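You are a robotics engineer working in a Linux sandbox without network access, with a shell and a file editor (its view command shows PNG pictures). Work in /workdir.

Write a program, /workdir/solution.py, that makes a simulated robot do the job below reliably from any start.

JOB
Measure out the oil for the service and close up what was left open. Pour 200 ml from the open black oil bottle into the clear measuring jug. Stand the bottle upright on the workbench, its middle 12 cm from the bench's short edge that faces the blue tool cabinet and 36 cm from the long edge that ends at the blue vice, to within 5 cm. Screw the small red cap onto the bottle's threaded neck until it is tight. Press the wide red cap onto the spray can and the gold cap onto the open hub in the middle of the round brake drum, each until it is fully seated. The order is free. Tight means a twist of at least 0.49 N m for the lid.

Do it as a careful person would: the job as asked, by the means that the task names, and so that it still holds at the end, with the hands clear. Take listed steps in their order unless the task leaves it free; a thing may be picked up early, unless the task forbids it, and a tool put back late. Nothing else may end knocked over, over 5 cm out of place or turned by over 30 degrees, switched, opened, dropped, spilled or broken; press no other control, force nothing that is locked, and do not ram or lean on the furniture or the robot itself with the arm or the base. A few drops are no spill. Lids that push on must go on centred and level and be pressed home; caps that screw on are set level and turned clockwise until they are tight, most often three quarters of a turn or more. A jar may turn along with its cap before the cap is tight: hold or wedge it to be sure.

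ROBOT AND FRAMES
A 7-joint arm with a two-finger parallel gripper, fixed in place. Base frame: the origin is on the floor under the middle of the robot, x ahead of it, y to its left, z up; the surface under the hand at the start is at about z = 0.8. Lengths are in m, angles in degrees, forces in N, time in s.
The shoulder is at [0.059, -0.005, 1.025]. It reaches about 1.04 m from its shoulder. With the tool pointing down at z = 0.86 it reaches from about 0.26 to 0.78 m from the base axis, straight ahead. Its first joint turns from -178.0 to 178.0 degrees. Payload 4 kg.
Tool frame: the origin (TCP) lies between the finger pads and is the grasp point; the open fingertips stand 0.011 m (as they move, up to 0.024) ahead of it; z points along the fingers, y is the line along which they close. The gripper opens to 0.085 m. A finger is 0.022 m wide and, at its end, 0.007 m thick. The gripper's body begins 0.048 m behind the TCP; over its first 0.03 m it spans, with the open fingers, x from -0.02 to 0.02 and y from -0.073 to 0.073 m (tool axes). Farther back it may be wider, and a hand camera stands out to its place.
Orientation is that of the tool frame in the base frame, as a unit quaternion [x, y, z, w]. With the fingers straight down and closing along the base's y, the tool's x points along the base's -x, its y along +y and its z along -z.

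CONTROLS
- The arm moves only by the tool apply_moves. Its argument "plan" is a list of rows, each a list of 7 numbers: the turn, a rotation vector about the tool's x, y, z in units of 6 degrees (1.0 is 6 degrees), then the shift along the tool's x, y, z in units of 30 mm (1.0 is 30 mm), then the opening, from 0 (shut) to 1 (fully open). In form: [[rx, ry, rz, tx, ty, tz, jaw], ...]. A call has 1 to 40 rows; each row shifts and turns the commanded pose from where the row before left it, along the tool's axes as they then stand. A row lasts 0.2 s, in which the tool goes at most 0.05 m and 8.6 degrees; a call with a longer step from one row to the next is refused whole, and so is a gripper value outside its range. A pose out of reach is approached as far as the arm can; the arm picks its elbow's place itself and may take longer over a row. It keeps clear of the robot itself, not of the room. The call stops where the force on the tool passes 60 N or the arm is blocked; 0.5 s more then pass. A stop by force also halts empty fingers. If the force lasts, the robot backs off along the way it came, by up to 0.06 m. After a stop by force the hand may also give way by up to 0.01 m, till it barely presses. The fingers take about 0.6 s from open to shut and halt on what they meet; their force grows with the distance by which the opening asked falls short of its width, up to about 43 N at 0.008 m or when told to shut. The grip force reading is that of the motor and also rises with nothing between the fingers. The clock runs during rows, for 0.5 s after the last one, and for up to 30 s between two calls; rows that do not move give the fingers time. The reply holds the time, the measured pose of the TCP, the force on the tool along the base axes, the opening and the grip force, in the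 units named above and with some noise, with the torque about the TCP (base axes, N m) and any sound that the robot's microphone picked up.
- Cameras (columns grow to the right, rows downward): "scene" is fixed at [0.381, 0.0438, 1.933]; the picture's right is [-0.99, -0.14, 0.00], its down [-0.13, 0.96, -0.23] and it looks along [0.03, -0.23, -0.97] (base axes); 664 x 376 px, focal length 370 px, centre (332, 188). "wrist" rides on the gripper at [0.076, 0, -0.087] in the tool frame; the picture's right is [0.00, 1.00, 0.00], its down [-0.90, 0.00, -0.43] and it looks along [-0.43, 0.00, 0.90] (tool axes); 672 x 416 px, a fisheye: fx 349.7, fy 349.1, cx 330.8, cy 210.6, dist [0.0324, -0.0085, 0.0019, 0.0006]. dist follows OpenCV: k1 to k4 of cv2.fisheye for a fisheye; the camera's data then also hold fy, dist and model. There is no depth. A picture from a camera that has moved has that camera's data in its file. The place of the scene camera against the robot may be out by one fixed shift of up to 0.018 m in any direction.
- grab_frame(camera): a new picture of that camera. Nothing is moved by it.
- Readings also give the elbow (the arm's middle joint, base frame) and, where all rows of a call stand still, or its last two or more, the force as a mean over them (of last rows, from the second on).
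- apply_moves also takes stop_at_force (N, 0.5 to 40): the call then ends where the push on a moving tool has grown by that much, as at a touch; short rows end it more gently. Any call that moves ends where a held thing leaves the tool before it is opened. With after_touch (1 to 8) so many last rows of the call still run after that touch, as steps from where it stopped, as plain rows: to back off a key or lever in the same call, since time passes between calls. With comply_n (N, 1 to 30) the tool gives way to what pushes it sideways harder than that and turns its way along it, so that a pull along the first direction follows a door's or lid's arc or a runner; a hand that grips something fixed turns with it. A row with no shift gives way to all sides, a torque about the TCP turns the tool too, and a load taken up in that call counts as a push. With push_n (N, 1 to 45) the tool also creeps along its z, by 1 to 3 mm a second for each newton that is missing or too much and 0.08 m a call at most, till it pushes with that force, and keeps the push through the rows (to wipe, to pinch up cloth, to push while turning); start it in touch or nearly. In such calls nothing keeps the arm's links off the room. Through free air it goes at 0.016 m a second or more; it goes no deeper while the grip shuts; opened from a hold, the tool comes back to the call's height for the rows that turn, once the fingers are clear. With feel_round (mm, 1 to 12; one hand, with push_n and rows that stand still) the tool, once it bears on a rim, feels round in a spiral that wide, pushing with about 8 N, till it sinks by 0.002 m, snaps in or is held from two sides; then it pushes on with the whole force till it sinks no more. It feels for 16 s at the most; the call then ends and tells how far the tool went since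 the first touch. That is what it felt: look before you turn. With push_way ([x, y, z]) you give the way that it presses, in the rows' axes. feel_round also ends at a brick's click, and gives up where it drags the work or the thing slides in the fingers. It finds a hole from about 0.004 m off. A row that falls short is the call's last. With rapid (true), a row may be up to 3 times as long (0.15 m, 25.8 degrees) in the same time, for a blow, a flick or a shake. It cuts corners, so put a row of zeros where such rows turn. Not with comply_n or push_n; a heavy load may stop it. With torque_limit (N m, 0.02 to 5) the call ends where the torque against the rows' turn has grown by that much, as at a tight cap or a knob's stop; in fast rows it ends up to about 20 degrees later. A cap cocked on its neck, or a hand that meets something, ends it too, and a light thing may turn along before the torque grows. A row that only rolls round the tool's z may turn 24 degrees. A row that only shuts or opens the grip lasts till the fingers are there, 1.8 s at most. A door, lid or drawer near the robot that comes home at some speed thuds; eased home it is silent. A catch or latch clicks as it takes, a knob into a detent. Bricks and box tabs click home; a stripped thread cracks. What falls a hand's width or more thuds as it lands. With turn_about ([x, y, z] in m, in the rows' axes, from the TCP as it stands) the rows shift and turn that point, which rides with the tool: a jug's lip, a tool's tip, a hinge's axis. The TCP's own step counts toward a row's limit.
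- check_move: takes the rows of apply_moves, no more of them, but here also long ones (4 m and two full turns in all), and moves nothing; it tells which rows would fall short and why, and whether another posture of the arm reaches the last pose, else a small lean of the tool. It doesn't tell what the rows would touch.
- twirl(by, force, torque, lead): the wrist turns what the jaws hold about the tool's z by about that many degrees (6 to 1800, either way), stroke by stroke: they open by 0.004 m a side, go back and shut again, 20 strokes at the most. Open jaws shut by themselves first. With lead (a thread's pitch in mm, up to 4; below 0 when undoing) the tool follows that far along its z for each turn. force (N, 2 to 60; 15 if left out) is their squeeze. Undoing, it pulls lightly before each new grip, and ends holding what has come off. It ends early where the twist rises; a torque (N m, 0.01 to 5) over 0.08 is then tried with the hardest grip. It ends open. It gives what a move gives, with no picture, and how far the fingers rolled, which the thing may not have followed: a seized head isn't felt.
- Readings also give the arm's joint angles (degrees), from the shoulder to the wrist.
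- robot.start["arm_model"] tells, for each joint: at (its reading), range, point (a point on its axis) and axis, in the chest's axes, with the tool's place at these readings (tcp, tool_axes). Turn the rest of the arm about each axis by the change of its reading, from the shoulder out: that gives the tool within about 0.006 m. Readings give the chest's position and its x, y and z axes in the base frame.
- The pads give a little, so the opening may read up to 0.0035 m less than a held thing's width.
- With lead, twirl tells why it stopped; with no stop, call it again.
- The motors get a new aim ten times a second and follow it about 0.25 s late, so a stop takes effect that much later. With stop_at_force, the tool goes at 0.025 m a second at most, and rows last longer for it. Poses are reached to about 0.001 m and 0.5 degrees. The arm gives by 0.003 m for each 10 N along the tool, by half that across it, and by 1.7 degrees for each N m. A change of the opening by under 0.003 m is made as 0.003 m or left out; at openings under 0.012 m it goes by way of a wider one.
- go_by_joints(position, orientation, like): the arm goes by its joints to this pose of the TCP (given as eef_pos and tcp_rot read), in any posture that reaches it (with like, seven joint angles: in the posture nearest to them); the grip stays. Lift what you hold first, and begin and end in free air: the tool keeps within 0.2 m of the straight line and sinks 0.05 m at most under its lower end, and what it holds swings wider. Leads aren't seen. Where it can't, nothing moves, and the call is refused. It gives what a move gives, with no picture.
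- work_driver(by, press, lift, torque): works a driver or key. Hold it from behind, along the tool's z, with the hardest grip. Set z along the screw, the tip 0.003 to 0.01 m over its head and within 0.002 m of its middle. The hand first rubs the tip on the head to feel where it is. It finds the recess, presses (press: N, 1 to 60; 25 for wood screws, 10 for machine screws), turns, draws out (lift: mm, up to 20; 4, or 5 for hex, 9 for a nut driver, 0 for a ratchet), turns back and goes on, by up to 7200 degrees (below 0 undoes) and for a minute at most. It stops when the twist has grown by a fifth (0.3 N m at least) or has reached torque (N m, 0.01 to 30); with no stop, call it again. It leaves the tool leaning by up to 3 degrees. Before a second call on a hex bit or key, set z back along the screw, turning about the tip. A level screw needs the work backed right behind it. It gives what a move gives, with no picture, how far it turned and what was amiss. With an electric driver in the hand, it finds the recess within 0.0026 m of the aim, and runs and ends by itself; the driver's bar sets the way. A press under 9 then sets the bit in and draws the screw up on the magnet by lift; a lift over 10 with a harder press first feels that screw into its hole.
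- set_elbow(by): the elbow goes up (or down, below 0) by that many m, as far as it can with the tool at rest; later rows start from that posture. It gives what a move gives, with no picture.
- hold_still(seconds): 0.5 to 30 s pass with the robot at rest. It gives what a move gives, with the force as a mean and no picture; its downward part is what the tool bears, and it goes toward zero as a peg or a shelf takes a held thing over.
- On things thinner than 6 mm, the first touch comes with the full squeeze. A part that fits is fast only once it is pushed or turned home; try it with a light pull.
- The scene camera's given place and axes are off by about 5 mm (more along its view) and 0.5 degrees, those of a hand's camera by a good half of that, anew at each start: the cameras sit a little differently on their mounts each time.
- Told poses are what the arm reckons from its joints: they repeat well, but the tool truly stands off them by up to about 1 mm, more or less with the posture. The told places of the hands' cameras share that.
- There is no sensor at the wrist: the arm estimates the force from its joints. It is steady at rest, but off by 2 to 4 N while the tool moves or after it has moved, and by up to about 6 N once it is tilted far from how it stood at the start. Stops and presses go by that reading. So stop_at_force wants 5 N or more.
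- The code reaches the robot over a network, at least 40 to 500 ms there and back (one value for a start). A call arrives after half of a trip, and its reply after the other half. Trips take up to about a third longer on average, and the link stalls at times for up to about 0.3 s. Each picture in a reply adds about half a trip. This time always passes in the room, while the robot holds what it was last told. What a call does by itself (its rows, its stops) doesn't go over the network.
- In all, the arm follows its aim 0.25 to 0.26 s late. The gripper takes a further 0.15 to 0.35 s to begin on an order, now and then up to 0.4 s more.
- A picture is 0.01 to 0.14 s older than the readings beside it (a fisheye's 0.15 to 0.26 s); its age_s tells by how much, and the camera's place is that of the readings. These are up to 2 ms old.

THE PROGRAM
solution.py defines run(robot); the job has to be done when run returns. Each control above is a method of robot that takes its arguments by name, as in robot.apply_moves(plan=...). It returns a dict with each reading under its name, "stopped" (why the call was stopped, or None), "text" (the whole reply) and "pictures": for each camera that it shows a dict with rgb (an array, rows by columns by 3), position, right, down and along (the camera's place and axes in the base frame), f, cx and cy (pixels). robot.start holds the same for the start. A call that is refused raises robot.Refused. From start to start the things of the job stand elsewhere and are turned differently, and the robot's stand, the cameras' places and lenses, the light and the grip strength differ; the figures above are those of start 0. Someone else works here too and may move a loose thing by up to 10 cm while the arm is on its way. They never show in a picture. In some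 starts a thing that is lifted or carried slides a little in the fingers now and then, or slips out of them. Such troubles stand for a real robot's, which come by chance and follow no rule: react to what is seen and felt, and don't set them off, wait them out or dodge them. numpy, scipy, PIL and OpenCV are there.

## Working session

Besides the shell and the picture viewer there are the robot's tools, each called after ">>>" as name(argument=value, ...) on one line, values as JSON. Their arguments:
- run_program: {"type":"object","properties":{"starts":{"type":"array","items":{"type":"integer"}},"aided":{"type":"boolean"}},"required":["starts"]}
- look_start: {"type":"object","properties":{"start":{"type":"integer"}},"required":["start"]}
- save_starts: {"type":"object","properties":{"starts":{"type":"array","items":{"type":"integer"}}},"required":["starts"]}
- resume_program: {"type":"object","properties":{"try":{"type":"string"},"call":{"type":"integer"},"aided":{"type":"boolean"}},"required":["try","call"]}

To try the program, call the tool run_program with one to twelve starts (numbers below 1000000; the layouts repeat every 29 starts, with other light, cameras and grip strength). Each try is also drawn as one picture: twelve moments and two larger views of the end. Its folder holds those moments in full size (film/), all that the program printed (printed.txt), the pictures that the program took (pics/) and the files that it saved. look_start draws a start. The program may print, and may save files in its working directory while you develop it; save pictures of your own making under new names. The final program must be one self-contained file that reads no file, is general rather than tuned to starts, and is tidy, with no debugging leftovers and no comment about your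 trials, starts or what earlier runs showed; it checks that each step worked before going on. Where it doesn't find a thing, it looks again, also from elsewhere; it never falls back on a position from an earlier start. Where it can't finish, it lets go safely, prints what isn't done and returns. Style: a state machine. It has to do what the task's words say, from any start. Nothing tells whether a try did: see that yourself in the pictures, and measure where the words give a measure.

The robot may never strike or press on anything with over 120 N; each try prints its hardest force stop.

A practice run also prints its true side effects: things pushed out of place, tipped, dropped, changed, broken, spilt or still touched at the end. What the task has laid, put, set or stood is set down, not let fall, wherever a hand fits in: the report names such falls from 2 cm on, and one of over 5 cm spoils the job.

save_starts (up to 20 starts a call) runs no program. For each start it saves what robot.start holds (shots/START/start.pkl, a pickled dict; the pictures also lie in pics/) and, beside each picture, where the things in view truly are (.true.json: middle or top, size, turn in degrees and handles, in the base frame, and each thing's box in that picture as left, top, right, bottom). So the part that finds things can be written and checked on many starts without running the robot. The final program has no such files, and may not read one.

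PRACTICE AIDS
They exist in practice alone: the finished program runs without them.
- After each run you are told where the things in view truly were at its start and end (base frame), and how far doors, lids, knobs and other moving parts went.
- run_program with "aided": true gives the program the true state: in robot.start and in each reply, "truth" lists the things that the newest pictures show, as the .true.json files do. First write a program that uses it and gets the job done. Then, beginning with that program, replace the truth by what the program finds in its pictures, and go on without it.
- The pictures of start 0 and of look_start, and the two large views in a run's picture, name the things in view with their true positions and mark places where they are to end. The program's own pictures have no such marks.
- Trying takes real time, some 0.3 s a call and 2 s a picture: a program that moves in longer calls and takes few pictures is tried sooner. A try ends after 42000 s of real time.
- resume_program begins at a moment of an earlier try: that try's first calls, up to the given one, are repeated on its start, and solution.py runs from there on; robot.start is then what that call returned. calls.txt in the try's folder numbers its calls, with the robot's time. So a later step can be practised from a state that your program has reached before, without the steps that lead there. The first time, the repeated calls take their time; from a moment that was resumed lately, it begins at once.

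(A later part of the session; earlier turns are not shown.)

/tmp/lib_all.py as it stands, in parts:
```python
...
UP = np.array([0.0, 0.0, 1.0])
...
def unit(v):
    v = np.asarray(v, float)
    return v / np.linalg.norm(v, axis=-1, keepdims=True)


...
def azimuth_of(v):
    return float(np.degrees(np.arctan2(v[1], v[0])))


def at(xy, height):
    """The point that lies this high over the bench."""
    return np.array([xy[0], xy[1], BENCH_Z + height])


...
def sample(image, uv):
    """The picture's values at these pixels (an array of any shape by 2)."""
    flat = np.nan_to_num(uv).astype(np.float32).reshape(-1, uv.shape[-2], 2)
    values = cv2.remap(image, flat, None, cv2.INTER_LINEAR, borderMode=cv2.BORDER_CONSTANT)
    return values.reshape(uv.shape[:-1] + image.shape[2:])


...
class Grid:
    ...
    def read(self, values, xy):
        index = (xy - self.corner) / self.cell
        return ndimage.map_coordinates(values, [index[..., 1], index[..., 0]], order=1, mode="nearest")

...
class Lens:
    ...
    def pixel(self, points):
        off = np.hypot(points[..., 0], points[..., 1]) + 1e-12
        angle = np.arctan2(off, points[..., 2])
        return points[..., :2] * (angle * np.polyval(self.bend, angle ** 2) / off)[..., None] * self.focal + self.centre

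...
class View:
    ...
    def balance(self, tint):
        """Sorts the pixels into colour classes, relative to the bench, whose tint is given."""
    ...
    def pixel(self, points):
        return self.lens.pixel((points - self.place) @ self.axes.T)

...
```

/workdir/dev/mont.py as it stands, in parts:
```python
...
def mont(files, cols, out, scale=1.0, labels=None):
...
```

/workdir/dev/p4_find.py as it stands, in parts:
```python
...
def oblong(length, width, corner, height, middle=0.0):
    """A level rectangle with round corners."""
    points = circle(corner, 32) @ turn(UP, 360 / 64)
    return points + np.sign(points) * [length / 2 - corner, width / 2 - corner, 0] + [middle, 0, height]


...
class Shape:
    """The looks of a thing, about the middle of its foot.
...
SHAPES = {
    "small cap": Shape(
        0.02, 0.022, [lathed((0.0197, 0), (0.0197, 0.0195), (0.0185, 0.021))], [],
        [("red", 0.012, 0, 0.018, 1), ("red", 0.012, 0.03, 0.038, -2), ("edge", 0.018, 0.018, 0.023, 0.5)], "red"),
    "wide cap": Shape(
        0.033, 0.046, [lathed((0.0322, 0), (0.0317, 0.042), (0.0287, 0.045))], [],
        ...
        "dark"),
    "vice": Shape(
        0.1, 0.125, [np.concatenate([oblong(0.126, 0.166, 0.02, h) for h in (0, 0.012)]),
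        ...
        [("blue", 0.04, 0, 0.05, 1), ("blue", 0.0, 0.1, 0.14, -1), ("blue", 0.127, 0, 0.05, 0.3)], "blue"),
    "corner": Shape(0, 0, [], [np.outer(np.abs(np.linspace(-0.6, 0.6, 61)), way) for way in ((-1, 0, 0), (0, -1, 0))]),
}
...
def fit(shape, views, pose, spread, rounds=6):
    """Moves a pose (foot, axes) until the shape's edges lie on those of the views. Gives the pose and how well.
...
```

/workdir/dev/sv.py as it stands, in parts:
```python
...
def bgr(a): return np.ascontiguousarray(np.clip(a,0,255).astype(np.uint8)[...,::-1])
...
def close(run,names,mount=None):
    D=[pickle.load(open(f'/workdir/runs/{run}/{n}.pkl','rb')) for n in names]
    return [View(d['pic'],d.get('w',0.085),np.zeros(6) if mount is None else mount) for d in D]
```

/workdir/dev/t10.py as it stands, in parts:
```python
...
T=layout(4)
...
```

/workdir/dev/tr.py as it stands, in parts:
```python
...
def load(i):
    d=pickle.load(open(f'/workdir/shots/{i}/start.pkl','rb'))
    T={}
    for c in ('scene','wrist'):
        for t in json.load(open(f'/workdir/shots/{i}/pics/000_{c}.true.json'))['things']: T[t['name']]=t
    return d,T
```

```bash
cd /workdir && ls runs | tr '\n' ' '; for r in 018 019; do tail -32 runs/${r}*/solution.py | grep -v "^def snap\|^def tell" | tail -24 | cut -c1-260; cut -c1-250 runs/${r}*/printed.txt | tail -28; done; tail -22 runs/022*/solution.py | cut -c1-240
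```

```text
002_start1 004_start4 005_start4 006_start4 007_start4 008_start0 008_start8 009_start8 010_start1 010_start11 010_start15 010_start17 010_start2 010_start21 010_start23 010_start26 010_start6 010_start8 011_start4 012_start4 013_start4 014_start4 015_start4 016_start33 017_start33 018_start33 019_start33 020_start33 021_start33 022_start33 023_start33 024_start119 024_start123 024_start127 024_start132 024_start134 024_start141 024_start142 024_start144     T=layout(); room=true_room(T); arm=Arm(robot,room)
    cap,seat,top='small','bottle',0.21
    hold=0.026
    Rs=[leaning(a,0) for a in range(0,360,30)]; g=at(T[cap],hold)
    R=Rs[arm.reach([[(g+0.12*UP,R),(g,R)] for R in Rs],skip=(cap,),least=0.0)]; arm.glide(g,R,0.02)
    arm.grip(0); arm.wait(0.5); print(arm.width,arm.reply['grasp_force'])
    snap(robot,arm,'small_grip')
    arm.glide(g+0.1*UP); snap(robot,arm,cap+'_held'); room.things.pop(cap)
    R=leaning(azimuth_of(T[seat])+150,0); g=at(T[seat],top+hold)
    arm.reach([[(g+0.07*UP,R),(g+0.02*UP,R)]],skip=(seat,),least=0.0); snap(robot,arm,cap+'_over'); print(arm.reply['joint angles'])
    up=0.018
    for off in ((0,0),(0,1.5),(0,3),(0,-1.5),(0,-3),(2,0),(-2,0)):
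        o=np.array([off[0]/1e3,off[1]/1e3,0])
        arm.glide(g+o+up*UP,R,0.02); arm.move(g+o-0.003*UP,R,0.003); t=arm.reply['text']; f=arm.wait(0.5)
        print(off,np.round(1e3*(arm.p-g),1),f,'heard' in t)
        arm.move(g+o+up*UP,R,0.02)
    arm.glide(g+up*UP,R,0.02); arm.move(g+0.004*UP,R,0.003)
    arm.stand(5,push_n=10,feel_round=4); tell(arm,'feel'); print(np.round(1e3*(arm.p-g),1))
    snap(robot,arm,cap+'_set',('lid','bottle'))
    for k in range(10):
        arm.reply=robot.apply_moves(plan=[[0,0,1,0,0,0,0]]*5,push_n=20,torque_limit=0.65); s=arm.reply['stopped']; t=arm.reply['text']; tq=arm.reply['torque'][2]
        arm.wait(0.5); print(k,np.round(1e3*(arm.p-g),1),round(azimuth_of(arm.rot[:,0])),'Fz',arm.reply['mean force'][2],'Tz',tq,arm.reply['torque'][2],s,[l for l in t.split('\n') if 'heard' in l])
        if s: break
    snap(robot,arm,cap+'_tight',('lid','bottle'))
0.0393 26.3
[44.0, 12.7, 0.8, 80.9, -0.3, 86.4, 145.1]
(0, 0) [ 1.3  0.1 -0.7] [0.8  0.42 5.55] False
(0, 1.5) [ 1.1  1.8 11.6] [-1.25 -1.6  24.42] False
(0, 3) [ 0.3  3.7 11.8] [-3.67 -2.09 28.47] False
(0, -1.5) [ 0.7 -0.3 11.3] [-1.73 -0.96 25.43] False
(0, -3) [ 0.5 -2.4 11.6] [-2.7  -1.65 25.35] False
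(2, 0) [ 1.8  0.2 -2.6] [ 0.78 -0.39  0.36] False
(-2, 0) [-1.7  0.1 11.4] [-1.86 -1.52 26.26] False
feel t73.2 [0.3565, 0.2775, 1.0324] F [0.23, -0.52, 7.47] T [0.06, 0.02, 0.04] w 0.0393 26.4 stopped in row 5: it sank and bears again, or is held from two sides; the commanded pose is now the measured one joints allow a turn about the tool's z of: [
[ 2.5 -3.5 -3.6]
    small_set motor oil bottle [0.355, 0.279, 0.912] [0.117, 0.058, 0.223] yaw 173.0 tilt 1 [0.8, 1.024]
    small_set lid [0.355, 0.277, 1.019] [0.04, 0.04, 0.022] yaw -50.0 tilt 1 [1.007, 1.03]
    small_set lid [0.73, 0.16, 0.823] [0.066, 0.066, 0.046] yaw 180.0 tilt 0 [0.8, 0.845]
0 [ 2.7 -1.4 -4.2] 159 Fz 20.05 Tz -0.18 -0.23 None []
1 [ 2.7 -1.  -4.6] 129 Fz 20.56 Tz 0.01 0.01 None []
2 [ 2.3 -1.4 -4.8] 99 Fz 18.32 Tz 0.06 0.01 None []
3 [ 2.2 -0.9 -5. ] 69 Fz 18.95 Tz 0.07 0.02 None []
4 [ 2.8 -1.3 -5.1] 39 Fz 21.95 Tz 0.1 0.08 None []
5 [ 3.3 -1.8 -5.2] 9 Fz 18.71 Tz -0.19 -0.19 None []
6 [ 2.7 -1.4 -5.8] -21 Fz 19.03 Tz 0.1 0.11 None []
7 [ 2.2 -0.5 -6.2] -51 Fz 20.65 Tz -0.07 -0.11 None []
8 [ 7.  -2.7 -6.5] -81 Fz 19.32 Tz 0.1 0.03 None []
9 [ 5.  -2.2 -7.2] -110 Fz 18.77 Tz 0.34 0.34 None []
    small_tight motor oil bottle [0.358, 0.278, 0.911] [0.117, 0.058, 0.223] yaw 128.0 tilt 0 [0.8, 1.023]
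    small_tight lid [0.358, 0.278, 1.016] [0.04, 0.04, 0.022] yaw 12.0 tilt 0 [1.005, 1.027]
    small_tight lid [0.73, 0.16, 0.823] [0.066, 0.066, 0.046] yaw 180.0 tilt 0 [0.8, 0.845]
    return room
    arm.wait(0.5); r=robot.grab_frame(camera='wrist')
    pickle.dump({'tag':tag,'pic':r['pictures']['wrist'],'p':arm.p,'R':arm.rot,'truth':r.get('truth'),'w':arm.width},open(tag+'.pkl','wb'))
    for t in r.get('truth') or []:
        if any(s in t['name'] for s in show): print('   ',tag,t['name'],t.get('centre'),t.get('size'),'yaw',t.get('yaw'),'tilt',t.get('tilt'),t.get('foot_top_z'))
    return r
    r=arm.reply; extra=[l for l in r['text'].split('\n') if l.split(':')[0].strip() not in ('time','eef_pos','tcp_rot','force','torque','gripper_width','grasp_force','joint angles','elbow','chest position','chest axes','mean force')]
    print(tag,'t%.1f'%r['time'],r['eef_pos'],'F',r.get('mean force',r['force']),'T',r['torque'],'w',r['gripper_width'],r['grasp_force'],r['stopped'],' | '.join(extra)[:400])
def run(robot):
    T=layout(33); room=true_room(T); arm=Arm(robot,room)
    def tr():
        r=robot.grab_frame(camera='scene'); r2=robot.grab_frame(camera='wrist'); o={}
        for t in r['truth']+r2['truth']:
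            if 'bottle' in t['name'] or (t['name']=='lid' and t['size'][0]<0.05): o[t['name'][:3]]=(t['centre'],t['yaw'],t['tilt'])
        return o
    arm.grip(0.06); arm.aim=arm.pose; o=tr(); print(o)
    arm.move(arm.p+0.05*UP); R=arm.rot
    arm.reply=robot.apply_moves(plan=[[0,0,-3,0,0,0,arm.jaw]]*12); arm.aim=arm.pose
    c=np.array(o['lid'][0]); R=leaning(azimuth_of(arm.rot[:,0]),0)
    arm.move(c+0.06*UP,R); arm.move(c+0.015*UP,R,0.01); arm.grip(0); arm.wait(0.5); tell(arm,'grip'); print(tr())
    arm.stand(10,push_n=45); arm.wait(0.5); tell(arm,'push')
    for k in range(12):
        arm.reply=robot.apply_moves(plan=[[0,0,0.4,0,0,0,0]]*3,push_n=45); s=arm.reply['stopped']; t=arm.reply['text']; tq=arm.reply['torque'][2]
        arm.wait(0.5); print(k,arm.reply['eef_pos'],round(azimuth_of(arm.rot[:,0]),1),'F',arm.reply['mean force'],'Tz',tq,arm.reply['torque'][2],s,[l for l in t.split('\n') if 'heard' in l],list(tr().values()))
{'mot': ([0.358, 0.278, 0.911], 128.0, 0), 'lid': ([0.358, 0.278, 1.016], 12.0, 0)}
grip t115.6 [0.3585, 0.2788, 1.0312] F [2.13, 0.7, 0.48] T [-0.03, 0.28, 0.08] w 0.0396 27.0 None 
{'mot': ([0.358, 0.278, 0.912], 128.0, 0), 'lid': ([0.358, 0.278, 1.016], 12.0, 0)}
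push t119.6 [0.3579, 0.2807, 1.0143] F [0.86, -3.65, 35.15] T [-0.17, 0.54, 0.14] w 0.0393 26.9 None 
0 [0.3574, 0.2818, 1.0122] 98.6 F [-0.5, -2.95, 41.81] Tz 0.52 0.49 None [] [([0.358, 0.279, 0.911], 127.0, 0), ([0.358, 0.279, 1.016], 10.0, 0)]
1 [0.3578, 0.2823, 1.0104] 91.8 F [-2.4, -1.46, 43.03] Tz 0.74 0.71 None [] [([0.358, 0.279, 0.911], 125.0, 0), ([0.358, 0.279, 1.016], 9.0, 0)]
2 [0.358, 0.2832, 1.0097] 84.4 F [-1.41, -0.4, 43.48] Tz 0.45 0.44 None [] [([0.358, 0.279, 0.911], 125.0, 0), ([0.358, 0.279, 1.016], 8.0, 0)]
3 [0.3585, 0.2835, 1.0093] 77.2 F [1.53, 0.8, 42.93] Tz 0.78 0.74 None [] [([0.358, 0.279, 0.911], 122.0, 0), ([0.358, 0.279, 1.016], 6.0, 0)]
4 [0.3589, 0.2836, 1.0095] 70.1 F [0.41, 0.79, 43.68] Tz 0.61 0.6 None [] [([0.357, 0.279, 0.911], 116.0, 0), ([0.357, 0.279, 1.016], -1.0, 0)]
5 [0.3592, 0.2832, 1.0095] 62.9 F [0.55, 0.03, 44.81] Tz 0.58 0.58 None [] [([0.357, 0.279, 0.911], 109.0, 0), ([0.357, 0.279, 1.016], -7.0, 0)]
6 [0.3596, 0.2833, 1.0097] 55.7 F [-0.03, -0.99, 44.78] Tz 0.47 0.47 None [] [([0.357, 0.279, 0.911], 102.0, 0), ([0.357, 0.279, 1.016], -14.0, 0)]
7 [0.359, 0.2829, 1.0098] 48.1 F [-0.36, -0.94, 42.13] Tz 0.41 0.41 None [] [([0.355, 0.279, 0.911], 95.0, 0), ([0.355, 0.279, 1.016], -21.0, 0)]
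8 [0.3595, 0.2827, 1.0101] 41.0 F [0.35, -1.61, 44.83] Tz 0.46 0.46 None [] [([0.355, 0.279, 0.911], 88.0, 0), ([0.355, 0.279, 1.016], -28.0, 0)]
9 [0.3587, 0.283, 1.01] 33.9 F [-1.02, -0.14, 44.35] Tz 0.57 0.56 None [] [([0.354, 0.279, 0.911], 82.0, 0), ([0.354, 0.279, 1.016], -35.0, 0)]
10 [0.3591, 0.2831, 1.0102] 26.8 F [-0.68, -0.87, 43.98] Tz 0.49 0.45 None [] [([0.354, 0.28, 0.911], 75.0, 0), ([0.354, 0.28, 1.016], -42.0, 0)]
11 [0.3592, 0.2832, 1.0102] 19.8 F [0.82, -2.53, 46.3] Tz 0.62 0.58 None [] [([0.353, 0.281, 0.911], 69.0, 0), ([0.353, 0.281, 1.016], -48.0, 0)]
    def tr():
        r=robot.grab_frame(camera='wrist'); o={}
        for t in r['truth']:
            if 'bottle' in t['name'] or (t['name']=='lid' and t['size'][0]<0.05): o[t['name'][:3]]=(t['centre'],t['yaw'],t['tilt'])
        return o
    def brief(o): return [(np.round(Rb.T@(v[0]-o0),3).tolist(),v[1],v[2]) for k,v in sorted(o.items())]
    arm.grip(0.06); arm.aim=arm.pose; o=tr(); print(o)
    arm.move(arm.p+0.05*UP)
    arm.reply=robot.apply_moves(plan=[[0,0,-3,0,0,0,arm.jaw]]*10); arm.aim=arm.pose
    c=np.array(o['lid'][0]); by=o['mot'][1]; R=leaning(by,0)
    arm.move(c+0.06*UP,R); arm.move(c+0.014*UP,R,0.01); arm.grip(0); arm.wait(0.5); print(arm.reply['joint angles'])
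    h=0.23; dy=(T['yaw']+90-by+90)%180-90; R=turn(UP,dy)@R
    arm.glide(c+0.03*UP,step=0.01)
    for xy in ((0.2,0.2),(0.14,0.35),(0.145,0.395)): arm.glide(at(B(*xy),h+0.016),R,0.02)
    arm.move(at(B(0.155,0.395),h+0.002),R,0.004); print('near',brief(tr()),arm.reply['joint angles'])
    for x in (0.164,):
        arm.move(at(B(x,0.395),h+0.002),R,0.002); print(x,np.round(Rb.T@(arm.p-o0),4),Rb.T@arm.wait(0.5),brief(tr()))
    arm.move(at(B(0.163,0.395),h-0.009),R,0.002); print('pushed',Rb.T@arm.wait(0.5),arm.reply['torque'])
    for k in range(12):
        arm.reply=robot.apply_moves(plan=[[0,0,0.25,0,0,0,0]]*2); s=arm.reply['stopped']; t=arm.reply['text']; tq=arm.reply['torque'][2]
        f=arm.wait(0.5); print(k,np.round(Rb.T@(arm.p-o0),3),round(azimuth_of(arm.rot[:,0])),'F',np.round(Rb.T@f),'T',arm.reply['torque'],s or '',[l for l in t.split('\n') if 'heard' in l] or '',brief(tr()))
    arm.grip(0.06); arm.wait(0.5); print(arm.reply['torque'],brief(tr()))
```

```bash
cd /workdir/dev && python3 - <<'E'
s=open('p4_find.py').read()
a=s.index('    "vice": Shape('); b=s.index('    "corner"')
s=s[:a]+'''    "handle": Shape(
        0.1, 0.145, [np.concatenate([oblong(0.035, 0.017, 0.002, h, 0.078) for h in (0.124, 0.131)]),
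                     np.concatenate([oblong(0.011, 0.017, 0.002, h, 0.0955) for h in (0.031, 0.124)])],
        [np.array([[-0.0713 + 0.0203 * abs(k), 0.03 * k, 0.144] for k in (-1, 0, 1, 0)])]),
    "vice": Shape(
        0.1, 0.125, [np.concatenate([oblong(0.13, 0.17, 0.022, h) for h in (0, 0.014)]),
                     np.concatenate([oblong(0.054, 0.142, 0.003, h, 0.0565) for h in (0.082, 0.125)])], [],
        [("blue", 0.04, 0, 0.05, 1), ("blue", 0.0, 0.1, 0.14, -1), ("blue", 0.127, 0, 0.05, 0.3)], "blue"),
'''+s[b:]
open('p4_find.py','w').write(s)
E
cat > t14.py <<'E'
src=open('t10.py').read(); exec(src[:src.index('M={')])
names='jug1 jug2 top0 top1 top2 top3 done'.split(); ov=close('007_start4',names,m); [v.balance(t) for v in ov]
pose,q=fit(SHAPES['jug'],[V[x] for x in 'bottle_top bottle_top2 jug_top2 jug_side'.split()],(at(T['jug'],0),np.eye(3)),np.array([.004,.004,0,0,0,0])); print(pose[0],q)
ims=[]
for v,n in zip(ov,names):
    p1,q=fit(SHAPES['jug'],[v],pose,np.array([.004,.004,0,0,0,0]))
    h=np.arange(0.0,0.09,0.0002)[:,None]; az=azimuth_of(pose[0]-v.place); a=np.radians(az+np.arange(-70,70,0.5))[None]
    r=0.0466+h*0.072+0*a
    P=pose[0]+np.stack([r*np.cos(a),r*np.sin(a),h+0*a],-1); uv=v.pixel(P); im=sample(v.rgb,uv); c=sample(v.colours,uv)
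    g=np.gradient(ndimage.gaussian_filter1d(im[...,2],2,axis=0),axis=0); lv=h[np.argmax(g[100:],0)+100,0]
    print(n,((p1[0]-pose[0])*1000).round(1),round(q,2),'el %.0f'%np.degrees(np.arcsin(-unit(pose[0]+.04*UP-v.place)[2])),[round(np.median(x)*1000,1) for x in np.array_split(lv,7)],'oil',(np.median(c[150:200].reshape(-1,3),0)-[*t,0]).round(2),(np.percentile(c[150:200].reshape(-1,3),10,0)-[*t,0]).round(2))
    ims.append(bgr(im[::-1]))
mont(ims,7,'v.png',labels=names)
E
python3 t14.py
```

```text
[0.37196039 0.44216855 0.8       ] 0.4005217849253225
jug1 [-1.4 -1.9  0. ] 0.34 el 28 [np.float64(50.1), np.float64(48.2), np.float64(47.2), np.float64(47.6), np.float64(48.4), np.float64(47.6), np.float64(47.8)] oil [0.05 0.13 4.45] [0.01 0.09 4.38]
jug2 [-1.5 -1.   0. ] 0.38 el 32 [np.float64(26.2), np.float64(48.3), np.float64(48.0), np.float64(48.2), np.float64(48.2), np.float64(47.8), np.float64(47.6)] oil [0.07 0.18 4.4 ] [0.03 0.15 4.31]
top0 [ 0.5 -0.2  0. ] 0.49 el 76 [np.float64(50.2), np.float64(48.7), np.float64(47.9), np.float64(47.0), np.float64(46.8), np.float64(46.9), np.float64(42.7)] oil [0.07 0.49 4.22] [0.02 0.37 4.16]
top1 [ 0.8 -0.2  0. ] 0.42 el 67 [np.float64(49.8), np.float64(48.4), np.float64(47.6), np.float64(45.9), np.float64(46.2), np.float64(46.4), np.float64(46.6)] oil [0.1  0.54 4.36] [0.05 0.42 4.28]
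top2 [ 9.5 -3.9  0. ] 0.13 el 66 [np.float64(65.2), np.float64(57.1), np.float64(46.1), np.float64(41.0), np.float64(35.8), np.float64(24.4), np.float64(22.3)] oil [-0.02  0.    4.84] [-0.05 -0.06  4.21]
top3 [-2.2 -0.4  0. ] 0.15 el 86 [np.float64(57.6), np.float64(74.0), np.float64(84.4), np.float64(85.4), np.float64(86.2), np.float64(82.4), np.float64(73.0)] oil [0.22 0.76 4.13] [0.1  0.73 4.07]
done [ 1.5 -2.5  0. ] 0.33 el 41 [np.float64(49.6), np.float64(49.6), np.float64(48.6), np.float64(47.0), np.float64(46.4), np.float64(45.8), np.float64(45.7)] oil [0.06 0.23 4.47] [0.03 0.14 4.37]
```

View /workdir/dev/v.png

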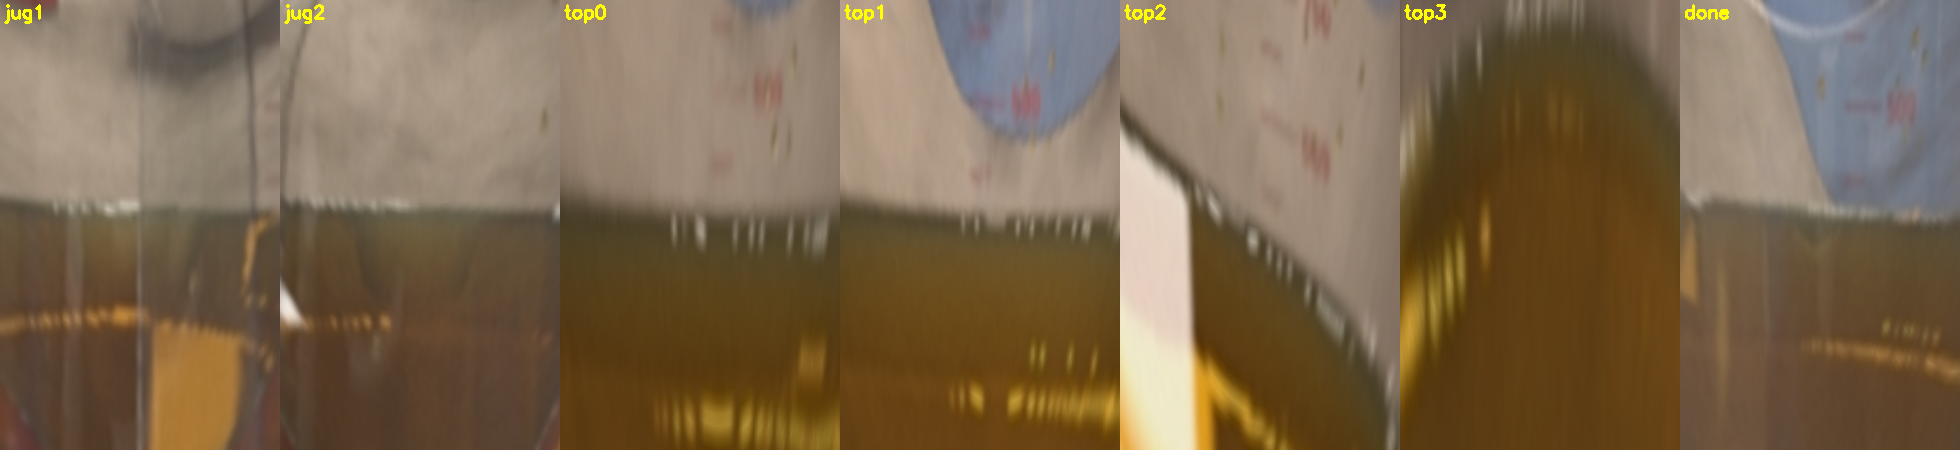

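```bash
cd /workdir/dev
python3 - <<'E'
import pickle
s=pickle.load(open('/workdir/shots/4/start.pkl','rb')); print(s['arm_model']['range'], [k for k in s])
E
grep -h "wide" ../runs/01[46]*/printed.txt | cut -c1-200 | head -12; grep -h "heard" ../runs/01*/printed.txt | cut -c1-400 | head -3
```

```text
[[-175.0, 175.0], [-126.0, 126.0], [-175.0, 175.0], [2.0, 145.0], [-175.0, 175.0], [-117.0, 117.0], [-175.0, 175.0]] ['stopped', 'text', 'time', 'eef_pos', 'tcp_rot', 'force', 'torque', 'gripper_width', 'grasp_force', 'joint angles', 'elbow', 'chest position', 'chest axes', 'pictures', 'arm_model']
    wide_grip lid [0.73, 0.16, 0.823] [0.066, 0.066, 0.046] yaw -180.0 tilt 0 [0.8, 0.846]
    wide_held lid [0.73, 0.16, 0.922] [0.066, 0.066, 0.046] yaw -180.0 tilt 0 [0.899, 0.945]
    wide_over lid [0.716, 0.306, 1.017] [0.066, 0.066, 0.046] yaw -169.0 tilt 0 [0.994, 1.04]
    wide_set penetrating oil can [0.715, 0.306, 0.881] [0.066, 0.066, 0.162] yaw 127.0 tilt 0 [0.8, 0.962]
    wide_set lid [0.715, 0.307, 0.954] [0.066, 0.066, 0.046] yaw -169.0 tilt 0 [0.931, 0.977]
    wide_pressed penetrating oil can [0.715, 0.307, 0.881] [0.066, 0.066, 0.162] yaw 127.0 tilt 0 [0.8, 0.962]
    wide_pressed lid [0.716, 0.307, 0.953] [0.066, 0.066, 0.046] yaw -169.0 tilt 0 [0.93, 0.976]
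    wide_free penetrating oil can [0.715, 0.307, 0.881] [0.066, 0.066, 0.162] yaw 127.0 tilt 0 [0.8, 0.961]
    wide_free lid [0.715, 0.307, 0.953] [0.066, 0.066, 0.046] yaw -169.0 tilt 0 [0.93, 0.976]
cmd 0.0740 top 0.0894 [-5.52 -2.64 18.82] ['heard: snap']
push t75.6 [0.7172, -0.0766, 0.8927] F [-12.84, -0.97, 22.63] T [0.3, 0.47, 0.27] w 0.0496 36.4 None joints allow a turn about the tool's z of: [230.0, -230.0] | heard: snap
push t70.4 [0.7159, 0.3066, 0.9574] F [-6.36, -1.63, 17.22] T [-0.29, -0.01, 0.04] w 0.0647 26.6 None joints allow a turn about the tool's z of: [210.0, -210.0] | heard: snap
```

```bash
cd /workdir/dev && ls p*.py && cat p4_find.py | sed -n 1,60p | head -5 && tail -22 p4_find.py; grep -h -B1 -A1 "wide_grip" ../runs/016*/printed.txt | cut -c1-200
```

```text
p1_geometry.py
p2_motion.py
p3_view.py
p4_find.py
pk.py


def ring(radius, height, count=48):
    return circle(radius, count) + height * UP

        best = elite[0]
        changes = best + random.normal(0, 0.45, (100, 10)) @ (elite - elite.mean(0))
    p, rot = moved(best[None])
    return (p[0], rot[0]), float(values.max())


def locate(name, views, chart, allowed, count=3):
    """The best fitting upright pose of a thing among its likeliest places: (pose, how sure)."""
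    shape, found = SHAPES[name], []
    for place, value in chart.candidates(shape, allowed, count):
        if name == "vice":
            yaws, spread = azimuth_of(-place) + np.arange(-75, 76, 25), np.array([0.035, 0.035, 0, 0, 0, 14])
        elif name == "bottle":
            yaws, spread = np.arange(0, 180, 30), np.array([0.015, 0.015, 0, 0, 0, 17])
        else:
            yaws, spread = [0], np.array([0.007, 0.007, 0, 0, 0, 0])
        tries = [fit(shape, views, (at(place, 0), turn(UP, yaw)), spread, 3) for yaw in yaws]
        pose = max(tries, key=lambda result: result[1])[0]
        for shrink in (0.5, 0.2):
            pose, quality = fit(shape, views, pose, spread * shrink, 4)
        found.append((pose, quality, value))
    return found
0.056 0.0612 13.6
    wide_grip lid [0.73, 0.16, 0.823] [0.066, 0.066, 0.046] yaw -180.0 tilt 0 [0.8, 0.846]
    wide_held lid [0.73, 0.16, 0.922] [0.066, 0.066, 0.046] yaw -180.0 tilt 0 [0.899, 0.945]
```

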